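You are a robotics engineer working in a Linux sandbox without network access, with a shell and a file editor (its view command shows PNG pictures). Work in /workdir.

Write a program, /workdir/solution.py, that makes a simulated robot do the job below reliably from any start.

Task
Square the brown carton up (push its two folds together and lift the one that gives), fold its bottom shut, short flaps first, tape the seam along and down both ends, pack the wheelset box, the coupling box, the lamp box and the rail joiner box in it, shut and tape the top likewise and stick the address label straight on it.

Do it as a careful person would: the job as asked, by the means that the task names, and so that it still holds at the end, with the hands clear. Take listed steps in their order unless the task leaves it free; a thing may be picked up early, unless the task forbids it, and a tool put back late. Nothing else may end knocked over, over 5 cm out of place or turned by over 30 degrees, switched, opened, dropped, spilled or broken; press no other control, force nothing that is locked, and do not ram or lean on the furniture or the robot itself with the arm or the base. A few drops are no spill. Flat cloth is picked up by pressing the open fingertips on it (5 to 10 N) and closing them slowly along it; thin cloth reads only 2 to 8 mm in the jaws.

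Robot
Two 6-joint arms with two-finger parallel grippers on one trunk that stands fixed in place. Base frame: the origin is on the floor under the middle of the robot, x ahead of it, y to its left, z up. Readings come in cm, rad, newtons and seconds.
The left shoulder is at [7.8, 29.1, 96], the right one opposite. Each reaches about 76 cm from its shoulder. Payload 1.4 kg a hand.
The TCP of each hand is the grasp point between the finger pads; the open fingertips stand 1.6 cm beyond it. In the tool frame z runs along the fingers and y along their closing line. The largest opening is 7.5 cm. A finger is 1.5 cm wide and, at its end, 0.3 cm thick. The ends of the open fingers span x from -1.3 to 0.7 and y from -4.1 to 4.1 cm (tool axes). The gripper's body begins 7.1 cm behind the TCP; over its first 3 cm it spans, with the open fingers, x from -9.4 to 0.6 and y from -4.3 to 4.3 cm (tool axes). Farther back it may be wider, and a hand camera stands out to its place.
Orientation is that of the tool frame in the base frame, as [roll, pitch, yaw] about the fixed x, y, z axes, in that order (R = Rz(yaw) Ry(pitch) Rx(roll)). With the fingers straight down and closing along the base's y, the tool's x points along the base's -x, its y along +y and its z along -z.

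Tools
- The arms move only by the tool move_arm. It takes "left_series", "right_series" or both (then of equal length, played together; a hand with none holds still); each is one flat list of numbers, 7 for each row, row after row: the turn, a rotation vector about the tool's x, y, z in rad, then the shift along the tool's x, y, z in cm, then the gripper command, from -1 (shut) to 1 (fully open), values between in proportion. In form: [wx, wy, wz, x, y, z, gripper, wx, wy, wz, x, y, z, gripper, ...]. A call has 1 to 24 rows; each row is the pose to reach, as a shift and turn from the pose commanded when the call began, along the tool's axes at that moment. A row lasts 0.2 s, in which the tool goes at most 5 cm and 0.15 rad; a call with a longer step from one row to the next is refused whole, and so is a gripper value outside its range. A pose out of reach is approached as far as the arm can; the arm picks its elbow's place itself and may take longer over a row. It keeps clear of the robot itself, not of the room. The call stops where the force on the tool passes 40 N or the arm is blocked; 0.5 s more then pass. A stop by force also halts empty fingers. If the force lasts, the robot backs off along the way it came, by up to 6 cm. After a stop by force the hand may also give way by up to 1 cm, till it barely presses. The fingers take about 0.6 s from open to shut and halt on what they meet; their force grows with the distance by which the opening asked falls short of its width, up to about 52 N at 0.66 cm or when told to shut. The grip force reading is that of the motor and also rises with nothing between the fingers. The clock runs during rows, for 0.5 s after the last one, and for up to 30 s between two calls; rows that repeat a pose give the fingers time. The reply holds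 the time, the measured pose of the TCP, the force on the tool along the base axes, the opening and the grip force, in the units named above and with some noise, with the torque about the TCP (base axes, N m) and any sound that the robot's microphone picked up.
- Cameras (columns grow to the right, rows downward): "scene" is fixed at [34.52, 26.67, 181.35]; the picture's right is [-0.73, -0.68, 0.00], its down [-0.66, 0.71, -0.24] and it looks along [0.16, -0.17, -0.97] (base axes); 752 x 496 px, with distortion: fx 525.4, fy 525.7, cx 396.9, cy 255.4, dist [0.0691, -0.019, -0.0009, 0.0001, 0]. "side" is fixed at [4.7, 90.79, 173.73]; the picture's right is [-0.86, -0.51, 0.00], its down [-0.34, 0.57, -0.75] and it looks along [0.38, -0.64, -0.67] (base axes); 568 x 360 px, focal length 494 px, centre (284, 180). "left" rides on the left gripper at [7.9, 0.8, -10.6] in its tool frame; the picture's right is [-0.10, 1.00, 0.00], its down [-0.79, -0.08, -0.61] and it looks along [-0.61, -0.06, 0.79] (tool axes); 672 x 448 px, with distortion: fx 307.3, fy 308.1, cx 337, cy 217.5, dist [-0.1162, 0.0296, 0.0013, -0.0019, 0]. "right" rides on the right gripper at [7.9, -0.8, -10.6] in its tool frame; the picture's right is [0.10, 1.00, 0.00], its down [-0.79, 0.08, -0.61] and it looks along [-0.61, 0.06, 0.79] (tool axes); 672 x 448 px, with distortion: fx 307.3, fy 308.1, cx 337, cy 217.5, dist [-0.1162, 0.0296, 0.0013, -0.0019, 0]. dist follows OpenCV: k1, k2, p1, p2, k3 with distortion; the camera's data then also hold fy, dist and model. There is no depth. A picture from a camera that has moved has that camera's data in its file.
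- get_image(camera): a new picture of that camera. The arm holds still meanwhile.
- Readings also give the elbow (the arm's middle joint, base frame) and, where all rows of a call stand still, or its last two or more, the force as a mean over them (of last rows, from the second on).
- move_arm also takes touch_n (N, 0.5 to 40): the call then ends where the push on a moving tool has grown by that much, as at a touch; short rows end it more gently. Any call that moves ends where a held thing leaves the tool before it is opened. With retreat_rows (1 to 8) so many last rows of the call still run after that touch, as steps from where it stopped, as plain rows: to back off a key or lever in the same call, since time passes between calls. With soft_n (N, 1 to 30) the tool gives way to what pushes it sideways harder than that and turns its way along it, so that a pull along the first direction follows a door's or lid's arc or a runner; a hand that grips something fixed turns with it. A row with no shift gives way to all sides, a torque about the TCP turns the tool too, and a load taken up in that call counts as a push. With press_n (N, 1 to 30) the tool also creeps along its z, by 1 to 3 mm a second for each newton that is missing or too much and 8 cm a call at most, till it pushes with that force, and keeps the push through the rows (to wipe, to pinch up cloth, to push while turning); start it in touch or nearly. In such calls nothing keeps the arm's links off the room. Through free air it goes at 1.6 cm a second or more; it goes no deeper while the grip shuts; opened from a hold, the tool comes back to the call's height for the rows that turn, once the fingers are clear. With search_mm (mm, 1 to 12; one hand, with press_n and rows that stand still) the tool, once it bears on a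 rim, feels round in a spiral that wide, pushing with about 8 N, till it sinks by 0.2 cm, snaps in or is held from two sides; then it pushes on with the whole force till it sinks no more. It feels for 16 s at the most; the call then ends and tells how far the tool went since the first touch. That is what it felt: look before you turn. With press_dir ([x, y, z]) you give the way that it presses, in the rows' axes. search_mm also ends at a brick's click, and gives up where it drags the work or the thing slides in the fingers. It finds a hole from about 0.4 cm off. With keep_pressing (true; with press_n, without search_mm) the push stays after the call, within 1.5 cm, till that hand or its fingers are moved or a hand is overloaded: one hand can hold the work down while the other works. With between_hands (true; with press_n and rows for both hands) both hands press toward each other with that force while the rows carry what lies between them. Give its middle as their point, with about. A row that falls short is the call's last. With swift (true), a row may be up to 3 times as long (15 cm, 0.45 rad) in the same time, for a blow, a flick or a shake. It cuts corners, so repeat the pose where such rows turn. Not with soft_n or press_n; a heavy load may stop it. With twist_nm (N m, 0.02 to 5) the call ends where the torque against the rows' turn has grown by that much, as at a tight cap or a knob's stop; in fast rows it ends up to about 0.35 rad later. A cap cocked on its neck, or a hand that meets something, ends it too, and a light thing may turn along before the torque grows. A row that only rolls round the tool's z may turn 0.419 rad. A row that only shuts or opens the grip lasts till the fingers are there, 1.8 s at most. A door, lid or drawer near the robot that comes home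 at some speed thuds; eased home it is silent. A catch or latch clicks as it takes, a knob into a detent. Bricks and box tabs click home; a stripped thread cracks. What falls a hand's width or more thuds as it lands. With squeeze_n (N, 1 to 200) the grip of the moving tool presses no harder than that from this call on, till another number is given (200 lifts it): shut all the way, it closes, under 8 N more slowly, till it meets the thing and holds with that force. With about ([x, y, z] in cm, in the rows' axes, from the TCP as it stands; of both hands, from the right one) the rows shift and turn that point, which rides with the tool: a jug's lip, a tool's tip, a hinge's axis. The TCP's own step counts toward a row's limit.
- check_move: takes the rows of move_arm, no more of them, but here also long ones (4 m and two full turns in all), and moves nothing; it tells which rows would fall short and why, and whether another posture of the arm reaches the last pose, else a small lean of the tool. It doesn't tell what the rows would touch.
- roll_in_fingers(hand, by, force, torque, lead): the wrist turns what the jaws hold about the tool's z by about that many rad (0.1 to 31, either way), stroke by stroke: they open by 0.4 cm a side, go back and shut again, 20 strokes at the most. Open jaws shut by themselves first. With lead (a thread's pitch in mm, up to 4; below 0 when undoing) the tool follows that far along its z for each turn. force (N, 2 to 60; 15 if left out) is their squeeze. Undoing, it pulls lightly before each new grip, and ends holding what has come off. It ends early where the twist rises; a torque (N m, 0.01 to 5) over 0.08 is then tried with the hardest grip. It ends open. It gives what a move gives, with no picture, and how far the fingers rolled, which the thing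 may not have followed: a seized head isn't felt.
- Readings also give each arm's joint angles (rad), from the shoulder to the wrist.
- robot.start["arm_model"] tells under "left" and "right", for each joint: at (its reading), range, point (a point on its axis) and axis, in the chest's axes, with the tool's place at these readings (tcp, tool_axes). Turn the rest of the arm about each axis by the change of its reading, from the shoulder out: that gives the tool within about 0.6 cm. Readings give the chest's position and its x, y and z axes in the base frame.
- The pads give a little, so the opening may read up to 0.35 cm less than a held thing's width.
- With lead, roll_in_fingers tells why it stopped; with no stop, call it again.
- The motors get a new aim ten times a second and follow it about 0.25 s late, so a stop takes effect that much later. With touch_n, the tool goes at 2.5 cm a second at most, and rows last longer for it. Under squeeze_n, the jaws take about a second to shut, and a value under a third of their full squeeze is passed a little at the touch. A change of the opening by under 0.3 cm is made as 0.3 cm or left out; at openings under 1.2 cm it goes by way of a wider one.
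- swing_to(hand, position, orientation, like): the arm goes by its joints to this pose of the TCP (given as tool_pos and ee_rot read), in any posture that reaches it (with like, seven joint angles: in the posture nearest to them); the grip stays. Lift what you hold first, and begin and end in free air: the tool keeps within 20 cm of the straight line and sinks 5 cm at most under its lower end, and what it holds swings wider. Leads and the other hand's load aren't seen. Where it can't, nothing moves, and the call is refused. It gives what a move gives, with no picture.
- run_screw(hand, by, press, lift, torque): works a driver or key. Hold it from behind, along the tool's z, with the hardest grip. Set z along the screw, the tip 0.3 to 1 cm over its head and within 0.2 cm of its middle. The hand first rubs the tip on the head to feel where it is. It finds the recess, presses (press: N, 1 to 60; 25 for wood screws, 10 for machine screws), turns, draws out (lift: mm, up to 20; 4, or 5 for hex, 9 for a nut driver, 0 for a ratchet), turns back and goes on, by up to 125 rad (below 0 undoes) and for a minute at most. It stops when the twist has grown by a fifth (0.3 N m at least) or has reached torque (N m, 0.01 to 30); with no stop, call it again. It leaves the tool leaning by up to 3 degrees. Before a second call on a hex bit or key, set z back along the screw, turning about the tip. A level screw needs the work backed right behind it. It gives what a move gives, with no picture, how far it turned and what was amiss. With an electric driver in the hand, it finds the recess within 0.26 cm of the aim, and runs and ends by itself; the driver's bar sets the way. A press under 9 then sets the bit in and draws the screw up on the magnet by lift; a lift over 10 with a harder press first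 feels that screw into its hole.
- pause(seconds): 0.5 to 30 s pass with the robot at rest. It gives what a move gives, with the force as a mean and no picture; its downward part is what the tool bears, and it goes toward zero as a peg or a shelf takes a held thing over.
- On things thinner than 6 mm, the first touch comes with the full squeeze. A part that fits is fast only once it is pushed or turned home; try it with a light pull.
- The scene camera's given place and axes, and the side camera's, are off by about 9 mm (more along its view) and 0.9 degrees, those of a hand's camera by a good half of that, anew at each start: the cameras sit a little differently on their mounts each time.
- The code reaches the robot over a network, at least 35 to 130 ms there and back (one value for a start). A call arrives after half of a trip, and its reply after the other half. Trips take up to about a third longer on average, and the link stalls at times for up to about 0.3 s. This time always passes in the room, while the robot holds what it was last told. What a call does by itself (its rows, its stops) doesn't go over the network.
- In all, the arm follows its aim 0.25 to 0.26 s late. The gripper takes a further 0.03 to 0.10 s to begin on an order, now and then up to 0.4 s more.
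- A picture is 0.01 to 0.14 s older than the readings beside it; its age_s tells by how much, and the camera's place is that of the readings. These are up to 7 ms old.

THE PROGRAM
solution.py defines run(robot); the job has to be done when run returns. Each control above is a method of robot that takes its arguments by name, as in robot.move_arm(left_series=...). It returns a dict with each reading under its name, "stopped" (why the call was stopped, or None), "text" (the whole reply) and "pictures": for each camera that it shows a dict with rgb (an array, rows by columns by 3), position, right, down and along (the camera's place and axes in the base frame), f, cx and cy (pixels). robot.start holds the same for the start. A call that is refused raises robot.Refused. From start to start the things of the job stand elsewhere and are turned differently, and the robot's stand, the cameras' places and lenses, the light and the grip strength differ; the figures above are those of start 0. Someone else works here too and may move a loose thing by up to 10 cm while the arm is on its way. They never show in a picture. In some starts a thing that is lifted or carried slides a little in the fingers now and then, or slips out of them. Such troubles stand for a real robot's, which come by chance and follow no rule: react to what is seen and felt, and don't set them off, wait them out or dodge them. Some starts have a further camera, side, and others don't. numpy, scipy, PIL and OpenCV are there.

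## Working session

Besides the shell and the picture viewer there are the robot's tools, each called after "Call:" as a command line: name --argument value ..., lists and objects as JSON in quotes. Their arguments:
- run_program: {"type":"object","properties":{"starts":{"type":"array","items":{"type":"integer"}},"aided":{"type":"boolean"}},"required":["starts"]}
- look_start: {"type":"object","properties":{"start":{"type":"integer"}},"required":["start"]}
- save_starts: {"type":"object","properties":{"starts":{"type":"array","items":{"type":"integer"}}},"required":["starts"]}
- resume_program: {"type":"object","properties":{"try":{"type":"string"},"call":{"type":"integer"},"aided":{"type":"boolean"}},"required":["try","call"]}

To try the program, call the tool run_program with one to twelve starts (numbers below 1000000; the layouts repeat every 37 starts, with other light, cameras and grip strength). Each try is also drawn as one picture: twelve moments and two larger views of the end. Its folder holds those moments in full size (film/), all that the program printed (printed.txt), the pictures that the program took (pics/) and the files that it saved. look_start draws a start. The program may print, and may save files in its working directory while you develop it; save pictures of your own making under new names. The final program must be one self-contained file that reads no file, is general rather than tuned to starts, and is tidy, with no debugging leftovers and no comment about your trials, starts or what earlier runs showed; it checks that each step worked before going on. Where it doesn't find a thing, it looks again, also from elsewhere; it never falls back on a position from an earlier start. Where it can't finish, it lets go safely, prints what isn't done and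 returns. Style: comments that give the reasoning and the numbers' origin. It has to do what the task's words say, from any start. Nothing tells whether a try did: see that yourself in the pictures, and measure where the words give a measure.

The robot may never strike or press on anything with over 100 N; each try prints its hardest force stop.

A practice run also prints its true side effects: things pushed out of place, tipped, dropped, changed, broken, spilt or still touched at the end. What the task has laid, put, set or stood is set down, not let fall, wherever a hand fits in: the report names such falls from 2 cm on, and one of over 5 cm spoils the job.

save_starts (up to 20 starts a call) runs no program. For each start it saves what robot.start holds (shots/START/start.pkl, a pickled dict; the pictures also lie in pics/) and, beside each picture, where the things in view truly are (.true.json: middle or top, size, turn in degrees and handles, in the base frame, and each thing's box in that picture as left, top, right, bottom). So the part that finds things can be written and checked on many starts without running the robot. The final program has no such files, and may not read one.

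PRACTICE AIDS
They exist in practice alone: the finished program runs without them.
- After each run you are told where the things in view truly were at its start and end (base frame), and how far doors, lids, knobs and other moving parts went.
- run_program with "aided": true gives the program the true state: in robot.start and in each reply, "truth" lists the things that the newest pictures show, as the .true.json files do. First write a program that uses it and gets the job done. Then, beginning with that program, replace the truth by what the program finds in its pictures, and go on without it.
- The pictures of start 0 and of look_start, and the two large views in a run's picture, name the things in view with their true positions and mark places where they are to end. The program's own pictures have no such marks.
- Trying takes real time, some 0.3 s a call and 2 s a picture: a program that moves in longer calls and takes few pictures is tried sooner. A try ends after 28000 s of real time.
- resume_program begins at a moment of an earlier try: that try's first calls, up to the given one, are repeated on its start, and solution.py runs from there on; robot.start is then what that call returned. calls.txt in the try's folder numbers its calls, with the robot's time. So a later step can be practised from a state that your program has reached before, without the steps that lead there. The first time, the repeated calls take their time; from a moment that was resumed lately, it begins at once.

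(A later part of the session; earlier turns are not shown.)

```bash
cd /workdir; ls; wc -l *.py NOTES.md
```

```text
NOTES.md
__pycache__
aik.py
crop.py
fitk.py
geo.py
kin.py
last.sh
lib.py
model.pkl
mont.py
pics
plan.py
runs
s1.py
s2.py
s3.py
s4.py
s5.py
s6.py
shots
solution.py
start0
states
steps.py
t1.py
tab.py
tab2.py
tab3.py
tops.py
util.py
v
   27 aik.py
    9 crop.py
   18 fitk.py
   36 geo.py
   45 kin.py
  115 lib.py
   12 mont.py
   68 plan.py
   23 s1.py
   21 s2.py
   13 s3.py
   30 s4.py
   12 s5.py
   13 s6.py
   18 solution.py
  218 steps.py
   10 t1.py
   13 tab.py
   13 tab2.py
    9 tab3.py
    9 tops.py
   46 util.py
   43 NOTES.md
  821 total
```

```bash
cd /workdir; cat lib.py; cat aik.py
```

```text
import numpy as np, pickle, os
from kin import *
X,Y,Z=np.eye(3)
np.set_printoptions(precision=2,suppress=True,linewidth=200)
def A(*v): return np.array(v,float)
def rz(d): return rv(Z*np.radians(d))
def ry(d): return rv(Y*np.radians(d))
def rx(d): return rv(X*np.radians(d))
DOWN=frame_x(-Z,-X)
def aim(az,tilt,roll=0):
    "fingers tilted from straight down toward azimuth az; roll about the vertical before tilting"
    return rz(az)@ry(-tilt)@rz(roll)@DOWN
class Hand:
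    def __init__(s,name,kin): s.name=name; s.kin=kin; s.g=1.; s.keep=False; s.side=1 if name=='left' else -1
class Bot:
    def __init__(s,robot):
        s.r=robot; st=robot.start
        if 'arm_model' in st: model=(st['arm_model'],st['chest position'])
        else: model=pickle.load(open('/workdir/model.pkl','rb'))
        pickle.dump(model,open('/workdir/model.pkl','wb'))
        s.L=Hand('left',Kin(model[0]['left'],np.array(model[1]))); s.R=Hand('right',Kin(model[0]['right'],np.array(model[1])))
        s.n=0; s.T={}; s.verbose=True
        if 'left_tool_pos' not in st: st=robot.pause(seconds=.5); s.n+=1
        s.read(st)
        for h in (s.L,s.R): s.sync(h); h.g=1. if h.w>7.2 else -1.
        s.mem={}
        if 'arm_model' not in robot.start or robot.start['t']>0:
            d=pickle.load(open(s.near(),'rb')); s.n=d['n']; s.mem=d['mem']; s.T={**d['T'],**s.T}
            for h in (s.L,s.R): h.cp,h.cR,h.g=d[h.name]
    def key(s): return '/workdir/states/'+'_'.join(str(x) for x in [s.t,*s.L.p,*s.R.p])+'.pkl'
    def near(s):
        v=np.r_[s.t*.2,s.L.p,s.R.p]
        def dist(f):
            a=np.array([float(x) for x in f[:-4].split('_')]); a[0]*=.2
            return np.linalg.norm(a-v)-1e-9*(os.path.getmtime('/workdir/states/'+f)-1.79e9)
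        f=min(os.listdir('/workdir/states'),key=dist)
        if dist(f)>.3: print('STATE FAR',dist(f))
        return '/workdir/states/'+f
    def dump(s): pickle.dump(dict(n=s.n,mem=s.mem,T=s.T,**{h.name:(h.cp,h.cR,h.g) for h in (s.L,s.R)}),open(s.key(),'wb'))
    def read(s,r):
        s.last=r
        for t in r.get('truth',{}).get('things',[]) if isinstance(r.get('truth'),dict) else r.get('truth',[]): s.T[t['name'].replace('brown carton ','')]=t
        if 'left_tool_pos' not in r: return
        s.t=r['t']
        for h in (s.L,s.R):
            n=h.name
            h.p=np.array(r[n+'_tool_pos']); h.Rm=Rot.from_euler('xyz',r[n+'_ee_rot']).as_matrix()
            h.q=np.array(r[n+'_joint angles'])[J]; h.F=np.array(r[n+'_ft_force']); h.M=np.array(r[n+'_ft_torque']); h.w=r[n+'_gripper_width']; h.gf=r[n+'_grasp_force']
    def sync(s,h): h.cp,h.cR=h.p.copy(),h.Rm.copy()
    def play(s,rows,**kw):
        "rows: {hand:[(p,R,g)]}"
        n=max(len(v) for v in rows.values())
        rows={h:v+[v[-1]]*(n-len(v)) for h,v in rows.items()}
        for i in range(0,n,24):
            ser={}
            for h,v in rows.items():
                ser[h.name+'_series']=[float(x) for p,R,g in v[i:i+24] for x in (*lg(h.cR.T@R),*(h.cR.T@(p-h.cp)),g)]
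            r=s.r.move_arm(**ser,**kw); s.n+=1; s.read(r)
            odd=[l for l in r['text'].split('\n') if not l.startswith(('t:','left_','right_','chest')) and 'joints allow' not in l]
            short=any('out of reach' in l for l in odd)
            for h,v in rows.items():
                h.cp,h.cR,h.g=v[i:i+24][-1]; h.keep=kw.get('keep_pressing',False)
                if 'press_n' in kw: h.cp=h.p.copy()
                elif not r['stopped'] and not short:
                    with open('/workdir/v/log.bin','ab') as f: pickle.dump((h.side,h.cp,h.cR,h.p,h.Rm,h.q,h.F,h.M),f)
                if s.verbose: print(f'#{s.n} t{r["t"]} {h.name[0]} cmd{h.cp} err{h.p-h.cp} {np.degrees(lg(h.Rm@h.cR.T)).round(1)} F{h.F} w{h.w} gf{h.gf}')
                if r['stopped'] or any('out of reach' in l and l.startswith(h.name) for l in odd): s.sync(h)
            if r['stopped']:
                for h in (s.L,s.R):
                    if not h.keep: s.sync(h)
            s.dump()
            odd=[l[:130] for l in odd if not l.startswith(('stopped','stops so far'))]
            if odd and odd[0][:22]!=getattr(s,'odd',0): print('   !!',odd); s.odd=odd[0][:22]
            if short: return r
            if r['stopped']: 
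                if 'touch_n' not in kw: print('   stopped',r['stopped'][:75])
                return r
        return r
    def line(s,h,pts,v=4.,w=.13,g=None):
        g=h.g if g is None else g
        out=[]; p0,R0=h.cp,h.cR
        for p,R in pts:
            p=np.array(p,float); R=R0 if R is None else R
            d=lg(R0.T@R); n=int(max(np.linalg.norm(p-p0)/v,np.linalg.norm(d)/w))+1
            out+=[(p0+(p-p0)*i/n,R0@rv(d*i/n),g) for i in range(1,n+1)]
            p0,R0=p,R
        return out
    def go(s,h,p,R=None,v=4.,g=None,**kw): return s.play({h:s.line(h,[(p,R)],v,g=g)},**kw)
    def jrows(s,h,p,R,g=None):
        g=h.g if g is None else g
        q0,e=h.kin.ik(h.cp,h.cR,h.q); q1,e=h.kin.ik(np.array(p,float),R,q0)
        if e>.1: q1,e=h.kin.best(p,R)
        if e>.1: print('   UNREACHABLE',h.name,p,e,q1)
        n=2
        while True:
            P=[h.kin.fk(q0+(q1-q0)*i/n) for i in range(n+1)]
            if all(np.linalg.norm(a[0]-b[0])<4.5 and np.linalg.norm(lg(a[1].T@b[1]))<.135 for a,b in zip(P,P[1:])): break
            n+=1
        return [(a,b,g) for a,b in P[1:]]
    def jgo(s,h,p,R,g=None): return s.play({h:s.jrows(h,p,R,g)})
    def fix(s,h,p,R=None,n=2,tol=.15):
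        p=np.array(p,float)
        for _ in range(n):
            if np.linalg.norm(p-h.p)<tol: break
            s.play({h:[(h.cp+p-h.p,h.cR if R is None else R@h.Rm.T@h.cR,h.g)]})
    def grip(s,h,g,n=3,**kw): return s.play({h:[(h.cp,h.cR,g)]*n},**kw)
    def pause(s,t): s.read(s.r.pause(seconds=t)); s.n+=1
    def pic(s,c='scene'):
        r=s.r.get_image(camera=c); s.n+=1; s.read(r); return r['pictures'][c]
    def state(s):
        c=s.T.get('brown carton')
        print('   CARTON',c and (c['centre'],c['yaw'],c['tilt']),{k.replace('bottom flap','B').replace('top flap','T').replace(' wall','W'):v['now'] for k,v in s.T.items() if 'now' in v})

def tcp(tip,R): return np.array(tip)-1.6*R[:,2]
def tip(h): return h.p+1.6*h.Rm[:,2]
import numpy as np
from kin import rv,lg,unit,frame,frame_x
LO=np.array([-2.583,-1.536,.035,-1.536,.035,-2.059]); HI=np.array([3.019,2.059,3.054,1.536,3.107,2.059])
def wrap(a): return (a+np.pi)%(2*np.pi)-np.pi
def aik(side,p,R):
    "side +1 left; p (...,3) R (...,3,3) -> q (...,6), margin (rad, reach shortfall counts), points"
    p=np.asarray(p,float); x,z=R[...,0],R[...,2]
    W=p-16.63*z-4.4*x-np.array([6,30*side,96])
    az=np.arctan2(W[...,1],W[...,0]); c,s=np.cos(az),np.sin(az)
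    zr=z[...,0]*c+z[...,1]*s; zl=-z[...,0]*s+z[...,1]*c
    a=np.arctan2(zr,z[...,2]); q6=np.pi/2+np.arcsin(np.clip(zl,-1,1))
    r=np.hypot(W[...,0],W[...,1])-2-7.4*np.sin(a); h=W[...,2]-7.4*np.cos(a)
    D=np.hypot(r,h); l1,l2=26.4,np.hypot(6,24.5); off=np.arctan2(6,24.5)
    ce=(D*D-l1*l1-l2*l2)/(2*l1*l2); e=np.arccos(np.clip(ce,-1,1))
    q2=np.arctan2(r,h)-np.arctan2(l2*np.sin(e),l1+l2*np.cos(e)); q4=e+off; q5=wrap(a-q2-q4)
    ax=np.stack([-np.cos(a)*c,-np.cos(a)*s,np.sin(a)],-1)
    q7=np.arctan2((np.cross(x,-ax)*z).sum(-1),(x*-ax).sum(-1))
    q=np.stack([-az,q2,q4,q5,q6,q7],-1)
    m=np.minimum(np.minimum(q-LO,HI-q).min(-1),(50.5-D)*.08)
    return q,m,D
if __name__=='__main__':
    from util import *; from kin import *
    k=Kin(load(31)['arm_model']['left'],np.array(load(31)['chest position']))
    rng=np.random.default_rng(0)
    for i in range(5):
        q=np.array([0,.3,1.5,0,1.57,0])+rng.uniform(-1,1,6)*[1,.5,.8,1.2,1.2,2]
        p,R=k.fk(q); print((aik(1,p,R)[0]-q).round(3))
```

```bash
cd /workdir; cat steps.py
```

```text
from lib import *
from aik import aik
from plan import *
from geo import dense,cloud,boxd,pts,aims,grid
class Fail(Exception): pass
def st(b,tag):
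    L,R=b.L,b.R; c=b.T['left wall']
    print(b.n,tag,'F',L.F.round(0),R.F.round(0),c['pivot'],A(*c['axis']),' '.join(k.replace(' bottom flap','B').replace(' top flap','T').replace(' wall','W')+'%.0f'%v['now'] for k,v in sorted(b.T.items()) if 'now' in v and abs(v['now'])>1.5 and k not in('back wall','right wall')))
def flat(b):
    w=b.T['left wall']; d=-A(*w['axis']); Q=rz(np.degrees(np.arctan2(d[1],d[0])))
    c=A(*w['pivot'])+Q@Y*(14.5*np.cos(np.radians(w['now']))-10.5); c[2]=80
    return c,Q
def tgo(b,h,p,R=None,**kw):
    R=h.cR if R is None else R
    return b.go(h,tcp(p,R),R,**kw)
def both(b,rows,v=2,**kw):
    "rows {hand:[(tip,R)]} equal length waypoints, synchronised"
    out={h:[] for h in rows}; last={h:(h.cp+1.6*h.cR[:,2],h.cR) for h in rows}
    for k in range(len(next(iter(rows.values())))):
        n=max(int(max(np.linalg.norm(w[k][0]-last[h][0])/v,np.linalg.norm(lg(last[h][1].T@w[k][1]))/.12))+1 for h,w in rows.items())
        for h,w in rows.items():
            (p0,R0),(p1,R1)=last[h],w[k]
            for i in range(1,n+1):
                Rr=R0@rv(lg(R0.T@R1)*i/n); out[h].append((tcp(p0+(p1-p0)*i/n,Rr),Rr,h.g))
            last[h]=w[k]
    return b.play(out,**kw)
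def obstacles(b):
    T=b.T; O=[(A(100,0,60),np.eye(3),A(72,200,20)),(A(78,15,100),np.eye(3),A(8,25,20))]
    O+=[(A(56,-17.5,80),np.eye(3),A(16,7.5,5)),(A(69,-17.5,80),np.eye(3),A(7,6,9.2))]
    return O+list(b.mem.get('obs',{}).values())
def jboth(b,d,g=None):
    "travel, one arm after the other"
    for order in (list(d),list(d)[::-1]):
        q={h:aik(h.side,h.cp,h.cR)[0] for h in (b.L,b.R)}; plan=[]
        for h in order:
            o=b.R if h is b.L else b.L; p,Rr=d[h]; q1,m,_=aik(h.side,tcp(p,Rr),Rr); gg=h.g if g is None else g
            if m<0: raise Fail(f'UNREACHABLE {h.name} {p} {m} {q1}')
            P,rad=shape(o.side,q[o],o.w); path=rrt(h.side,q[h],q1,max(h.w,3.75*(gg+1)),obstacles(b),(P,rad+.5),b.mem.get('held',{}).get(h.name))
            if path is None: break
            plan.append((h,path_rows(h.side,path,gg))); q[h]=q1
        else: break
    else: raise Fail('no way')
    for h,rows in plan:
        if b.play({h:rows})['stopped']: raise Fail('travel')
def obs(b,n,c,R,half): b.mem.setdefault('obs',{})[n]=(A(*c),R,A(*half))
def gun_obs(b):
    g=b.T['red tape gun']; obs(b,'gun',g['centre'],rz(g['yaw']),A(*g['size'])/2)
def park_gun(b):
    L,R=b.L,b.R; b.pic('scene')
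    jboth(b,{L:(A(40,42,95),aim(0,15,0))},1); b.pic('left')
    g=b.T['red tape gun']; H=A(*g['handles'][0]); G=rz(g['yaw']); b.mem['home']=(H,G)
    b.go(L,H+Z*6,G@DOWN); b.go(L,H-Z*.5); b.grip(L,-1)
    P=A(46,46,82.5); b.go(L,P,rz(101)@DOWN); b.grip(L,1); b.go(L,P+Z*8); b.pic('left'); gun_obs(b)
def drag(b,c1,Q1):
    L,R=b.L,b.R; c,Q=flat(b)
    P={L:(A(-2,3,1),aim(0,15,0)),R:(A(-2,-17,1.2),aim(40,20,-20))}
    jboth(b,{h:(c+Q@p+Z*8,Q@Rr) for h,(p,Rr) in P.items()},-1)
    both(b,{h:[(c+Q@p+Z*.5,Q@Rr),(c+Q@p-Z*.6,Q@Rr)] for h,(p,Rr) in P.items()}); st(b,'pressed')
    both(b,{h:[(c1+Q1@p-Z*.6,Q1@Rr)] for h,(p,Rr) in P.items()},v=1); st(b,'dragged')
    both(b,{h:[(c1+Q1@p+Z*6,Q1@Rr)] for h,(p,Rr) in P.items()})
def turn(b,P0,psi,path,sq=.7,spin=20):
    "P0 middle of the pinch axis; path [(P,psi,hand turn)]"
    L,R=b.L,b.R; O={L:aim(-65,70,90),R:aim(72,70,-90)}
    def at(P,ps,th,w,up=0):
        out={}
        for h in O:
            Rr=rz(ps)@ry(th)@O[h]; out[h]=(P+rz(ps)@Y*h.side*w/2-Rr@A(.7,0,0)+Z*up,Rr)
        return out
    def run(W,**kw): both(b,{h:[w[h] for w in W] for h in O},**kw)
    def width(ps): return (tip(L)+L.Rm[:,0]*.7-tip(R)-R.Rm[:,0]*.7)@rz(ps)@Y
    jboth(b,at(P0,psi,0,27,1),-1)
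    run([at(P0,psi,0,24),at(P0,psi,0,21.3)],v=.7); w=width(psi); st(b,'pinch %.2f'%w); print(tip(L),tip(R))
    w=min(w,22.2)-sq
    run([at(P0,psi,0,w)],v=.7)
    for P,ps,th in path:
        run([at(P,ps,th,w)],v=1); st(b,'path %.2f'%width(ps))
    run([at(P,ps,th,w+2.5),at(P,ps,th,w+7)],v=1); st(b,'let go')
def servo(b,goal,n=1):
    "goal {hand:(tip,R,push vector cm)}: command = goal + push, with the measured error across the push taken off"
    for _ in range(n):
        rows={}
        for h,(p,R,u) in goal.items():
            ct=h.cp+1.6*h.cR[:,2]; k=unit(u) if np.linalg.norm(u)>0 else u
            t=ct+p-tip(h); t=t+k*((p+u-t)@k); Rc=R@h.Rm.T@h.cR
            rows[h]=[(t,Rc)]
        both(b,rows,v=1.)
def place(b,h,p,R,n=2,tol=.06):
    tgo(b,h,p,R,v=1)
    for _ in range(n):
        if np.linalg.norm(tip(h)-p)<tol: break
        tgo(b,h,h.cp+1.6*h.cR[:,2]+(p-tip(h))*.8,R)
def crack(b,h0):
    L,R=b.L,b.R; c,Q=flat(b); e=Q@Y; d=Q@X
    RL=Q@rz(15)@ry(-12)@aim(-90,24,90); RR=Q@rz(-12)@ry(-14)@rx(30)@DOWN
    lf=c+10.5*e+d*.3; rf=c-25*e+d*.3
    jboth(b,{L:(lf+e*1.3+Z*2,RL),R:(rf-1.3*e+Z*2,RR)},-1)
    tgo(b,L,lf+e*1.3-Z,v=.5,touch_n=5); L.z0=tip(L); tgo(b,L,L.z0+Z*.2,RL)
    tgo(b,R,rf-1.3*e-Z,v=.5,touch_n=5); R.z0=tip(R); place(b,R,R.z0+Z*h0,RR)
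    b.go(L,tcp(L.z0,RL)+RL[:,2]*.7-Z*.3,RL)
    b.go(R,R.cp+e*3.6,v=.5); r0=tip(R); print('hc',r0[2]-R.z0[2],R.z0,(R.cp-R.p)@e)
    servo(b,{R:(r0+Z*1,RR,e*1.5)})
    for k in np.arange(1.5,7.5,1.15):
        servo(b,{R:(r0+Z*3,RR,e*k)})
        if b.T['left wall']['now']>8: st(b,f'cracked {k}'); return r0,RL,RR
    servo(b,{R:(r0+Z*3,RR,e*1.5)});servo(b,{R:(r0,RR,e*.5)})
    both(b,{R:[(R.z0+Z*.5,RR),(R.z0+Z*3-e,RR)],L:[(L.z0+Z*.5,RL),(L.z0+Z*3+e,RL)]})
def square(b):
    L,R=b.L,b.R
    for h0 in (.65,.8,.5,.65,.8,.5):
        r=crack(b,h0)
        if r: break
    else: raise Fail('shut')
    r0,RL,RR=r; c,Q=flat(b); e=Q@Y; d=Q@X
    B=r0+14.5*e-Z*.5; print('B',B,c-10.5*e)
    def u(t): t=np.radians(t); return -e*np.cos(t)+Z*np.sin(t)
    R1=Q@rz(5)@ry(-32)@rx(32)@DOWN
    def at(t,sq): return (B+u(t)*(14.5-sq),RR@rv(lg(RR.T@R1)*np.clip((t-20)/60,0,1)))
    both(b,{R:[at(20,1.5),at(30,1.2),at(40,1),at(50,.9)]},v=1.2); st(b,'50'); print(tip(R)-at(50,0)[0])
    both(b,{R:[at(60,.8),at(70,.7),at(80,.7)]},v=1.2); st(b,'80'); print(tip(R)-at(80,0)[0])
    both(b,{L:[(L.z0+Z*.5+e,RL),(L.z0+Z*3+e*4,RL)]}); st(b,'left off')
    both(b,{R:[at(90,.7)]},v=1.2); st(b,'90')
    RT=Q@ry(-25)@aim(-90,20,90); T=B+e*8.5+Z*.2; T[2]=80.7
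    obs(b,'carton',c+Z*7.6,Q,(12,11,7.6))
    jboth(b,{L:(T+Z*16.5,RT)})
    tgo(b,L,T+Z*13.8,v=.5); st(b,'on top')
    both(b,{R:[(tip(R)+Z*1.5-e*3,R1)]}); st(b,'right off')
    both(b,{L:[(T+u(t)*13.8,RT) for t in (100,110,120)]},v=1.2); st(b,'120')
    both(b,{L:[(T+u(t)*14.1,RT) for t in (130,136)]},v=1.2); b.pause(10)
    both(b,{L:[(T+u(t)*14.3,RT) for t in (130,120,110,100,88)]},v=1.2); st(b,'90')
    both(b,{L:[(T+Z*18,RT)]}); st(b,'free')
def stand(b):
    "middle of the walls and axes of a carton that stands"
    l,r=A(*b.T['left wall']['centre']),A(*b.T['right wall']['centre']); v=l-r
    if v[1]<0: v=-v
    return (l+r)/2,rz(np.degrees(np.arctan2(-v[0],v[1])))
FING=dense(0); FING=FING[FING[:,2]>-8]
def on_flap(hinge,inward,a,R,r=6.,gap=0.):
    "fingertip place at which the shut fingers just touch the outside of a flap folded by a degrees"
    t=np.radians(a); u=inward*np.sin(t)+Z*np.cos(t); n=-inward*np.cos(t)+Z*np.sin(t)
    P=FING@R.T; mid=R[:,0]*-.3; P=P-mid
    off=np.max(-(P@n)[P@u+r<7.4],initial=0)
    return hinge+u*r+n*(off+.35+gap)-mid,R
def mix(R0,R1,f): return R0@rv(lg(R0.T@R1)*np.clip(f,0,1))
def series(b,W,**kw): return both(b,{h:[w[h] for w in W] for h in W[0]},**kw)
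def short_flaps(b,top=134,dwell=15,start=0):
    L,R=b.L,b.R; c,Q=stand(b); obs(b,'carton',c,Q,(7.6,11,12))
    O0={L:Q@ry(-20)@aim(-90,50,0),R:Q@ry(-12)@aim(90,50,0)}
    O1={L:Q@ry(-20)@aim(-90,24,0),R:Q@ry(-18)@aim(90,26,0)}
    def at(a,r=5.7,gap=0): return {h:on_flap(c+Q@A(.5,h.side*10.4,4.15),-Q@Y*h.side,a,mix(O0[h],O1[h],(a-70)/55),r,gap) for h in O0}
    if not start: jboth(b,at(0,5,3),-1); series(b,[at(0,5,1),at(0,5),at(20,5),at(40,5)],v=.7)
    series(b,[at(a) for a in [*range(60,top,10),top]],v=.7); st(b,'top')
    b.pause(dwell)
    series(b,[at(a) for a in range(top-10,69,-10)]+[at(70,5.7,2)],v=1.5); st(b,'back')
    series(b,[at(30,8,2)]); st(b,'free')
def pinch(b,P0,psi0,path,sq=.7,turn=True):
    "P0 middle of the pinch axis; path [(P,psi,pause)]"
    L,R=b.L,b.R; O={L:aim(-65,70,90),R:aim(72,70,-90)}
    def at(P,ps,w,up=0):
        out={}
        for h in O:
            Rr=rz(ps*(.5 if h is L else .4))@O[h]; out[h]=(P+rz(ps)@Y*h.side*w/2-Rr@A(.7,0,0)+Z*up,Rr)
        return out
    def width(ps): return (tip(L)+L.Rm[:,0]*.7-tip(R)-R.Rm[:,0]*.7)@rz(ps)@Y
    jboth(b,at(P0,psi0,27,1),-1)
    series(b,[at(P0,psi0,24),at(P0,psi0,21.3)],v=.7); w=width(psi0); st(b,'pinch %.2f'%w)
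    w=min(w,22.2)-sq
    series(b,[at(P0,psi0,w)],v=.7); P,ps=P0,psi0
    for P1,ps1,wait in path:
        n=int(abs(ps1-ps)/10)+1
        series(b,[at(P+(P1-P)*i/n,ps+(ps1-ps)*i/n,w) for i in range(1,n+1)],v=1); P,ps=P1,ps1
        if wait: b.pause(wait)
        st(b,'path %.2f'%width(ps))
    series(b,[at(P,ps,w+2.5),at(P,ps,w+7)],v=1); st(b,'let go')
def long_at(b,c,Q):
    L,R=b.L,b.R; O={L:Q@aim(-10,55,0),R:Q@aim(85,65,-30)}
    return lambda a,r=6,gap=0:{h:on_flap(c+Q@A(-h.side*7.25,0,4.6),Q@X*h.side,a,O[h],r,gap) for h in O}
def face(Q,side,sx,az,sg,slope=20,along=.08):
    "pose whose flat finger side presses down and inward on the corner of the long flap sx at the end `side`"
    n=Q@unit(A(-sx*np.tan(np.radians(slope)),-side*along,-1)); d=Q@rz(az)@X; d=unit(d-n*(d@n))
    z=d*np.cos(.21)+n*np.sin(.21); y=sg*(n*np.cos(.21)-d*np.sin(.21)); R=np.column_stack([np.cross(y,z),y,z])
    return R,d*4-n*1.1+R[:,0]*1.2
def gripped(c,Q,sx,a,tilt,r=4.5,y=-7.3,down=0.,end=-1):
    "tip pose of a hand that holds the long flap sx by its corner while the flap stands at a degrees"
    T=Q@ry(-sx*a); return c+Q@A(sx*7.4,0,4.6-down)+T@A(0,-end*y,r),T@aim(-90*end,tilt,0)
def roll_flap(b,c,Q,sx,top=72):
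    R=b.R; G=lambda a,**k:{R:gripped(c,Q,sx,a,80,**k)}
    jboth(b,G(0,y=-13.5),.2); series(b,[G(0)],v=1.5); st(b,'in')
    b.grip(R,-1); st(b,f'grip {R.w}')
    series(b,[G(0,down=1)],v=.6)
    for a in (15,30,50,top):
        series(b,[G(a-8,down=1.2),G(a,down=1.2)],v=.7); st(b,f'{a} {tip(R)-G(a)[R][0]} {np.degrees(lg(R.Rm@R.cR.T)).round()}')
    return G
STIFF=A(250,250,250,11.5,11.5,11)*100
def lean(side,p,R,loads):
    "command that leaves the TCP at p,R while the loads [(point in tool,force)] bend the joints"
    q=aik(side,p,R)[0]; pp,RR,_=afk(side,q+1e-4*np.eye(6))
    tau=sum(((pp+RR@k)-(p+R@k))@F for k,F in loads)/1e-4
    return afk(side,q-tau/STIFF)[:2]
def glide(b,h,poses,v=1.,**kw):
    "rows through TCP poses"
    return b.play({h:b.line(h,poses,v)},**kw)
def paw(Q,az):
    d=Q@rz(az)@X; z=d*np.cos(.21)-Z*np.sin(.21); y=-Z*np.cos(.21)-d*np.sin(.21)
    return np.column_stack([np.cross(y,z),y,z])
ROL=A(19.5,3.3,.8); GUNW=(A(7.5,0,-.3),-Z*4.3)
def gun_pose(rol,gam,Q):
    s=Q@Y; g=np.radians(gam); gx=-s*np.sin(g)-Z*np.cos(g); R=frame_x(Q@X,gx)
    return rol-R@ROL,R
def gun_cloud():
    P=[(x,0,0,2) for x in (-9,-5,-1)]+[(9+4*np.cos(a),-2.45+4*np.sin(a),z,1.6) for a in np.arange(0,6.2,.8) for z in (-1,2.5)]+[(x,y,z,1.4) for x,y in((19.5,3.3),(17,1),(15,2.5)) for z in (-1,2.7)]
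    P=np.array(P); return P[:,:3],P[:,3]
def take_gun(b):
    L=b.L; jboth(b,{L:(A(44,48,92),rz(101+180)@DOWN)},1); b.pic('left'); b.pic('scene')
    g=b.T['red tape gun']; H=A(*g['handles'][0]); G=rz(g['yaw']); P=H+G@X*4-Z*.8; Rr=G@rz(180)@DOWN
    b.go(L,P+Z*6,Rr); b.go(L,P,v=2); b.grip(L,-1); b.mem['park']=(P,Rr)
    glide(b,L,[lean(1,P+Z*u,Rr,[GUNW]) for u in (0,6)],v=1.5)
    b.mem['obs'].pop('gun',0); b.mem['held']={'left':gun_cloud()}
def rol(h): return h.p+h.Rm@ROL
```

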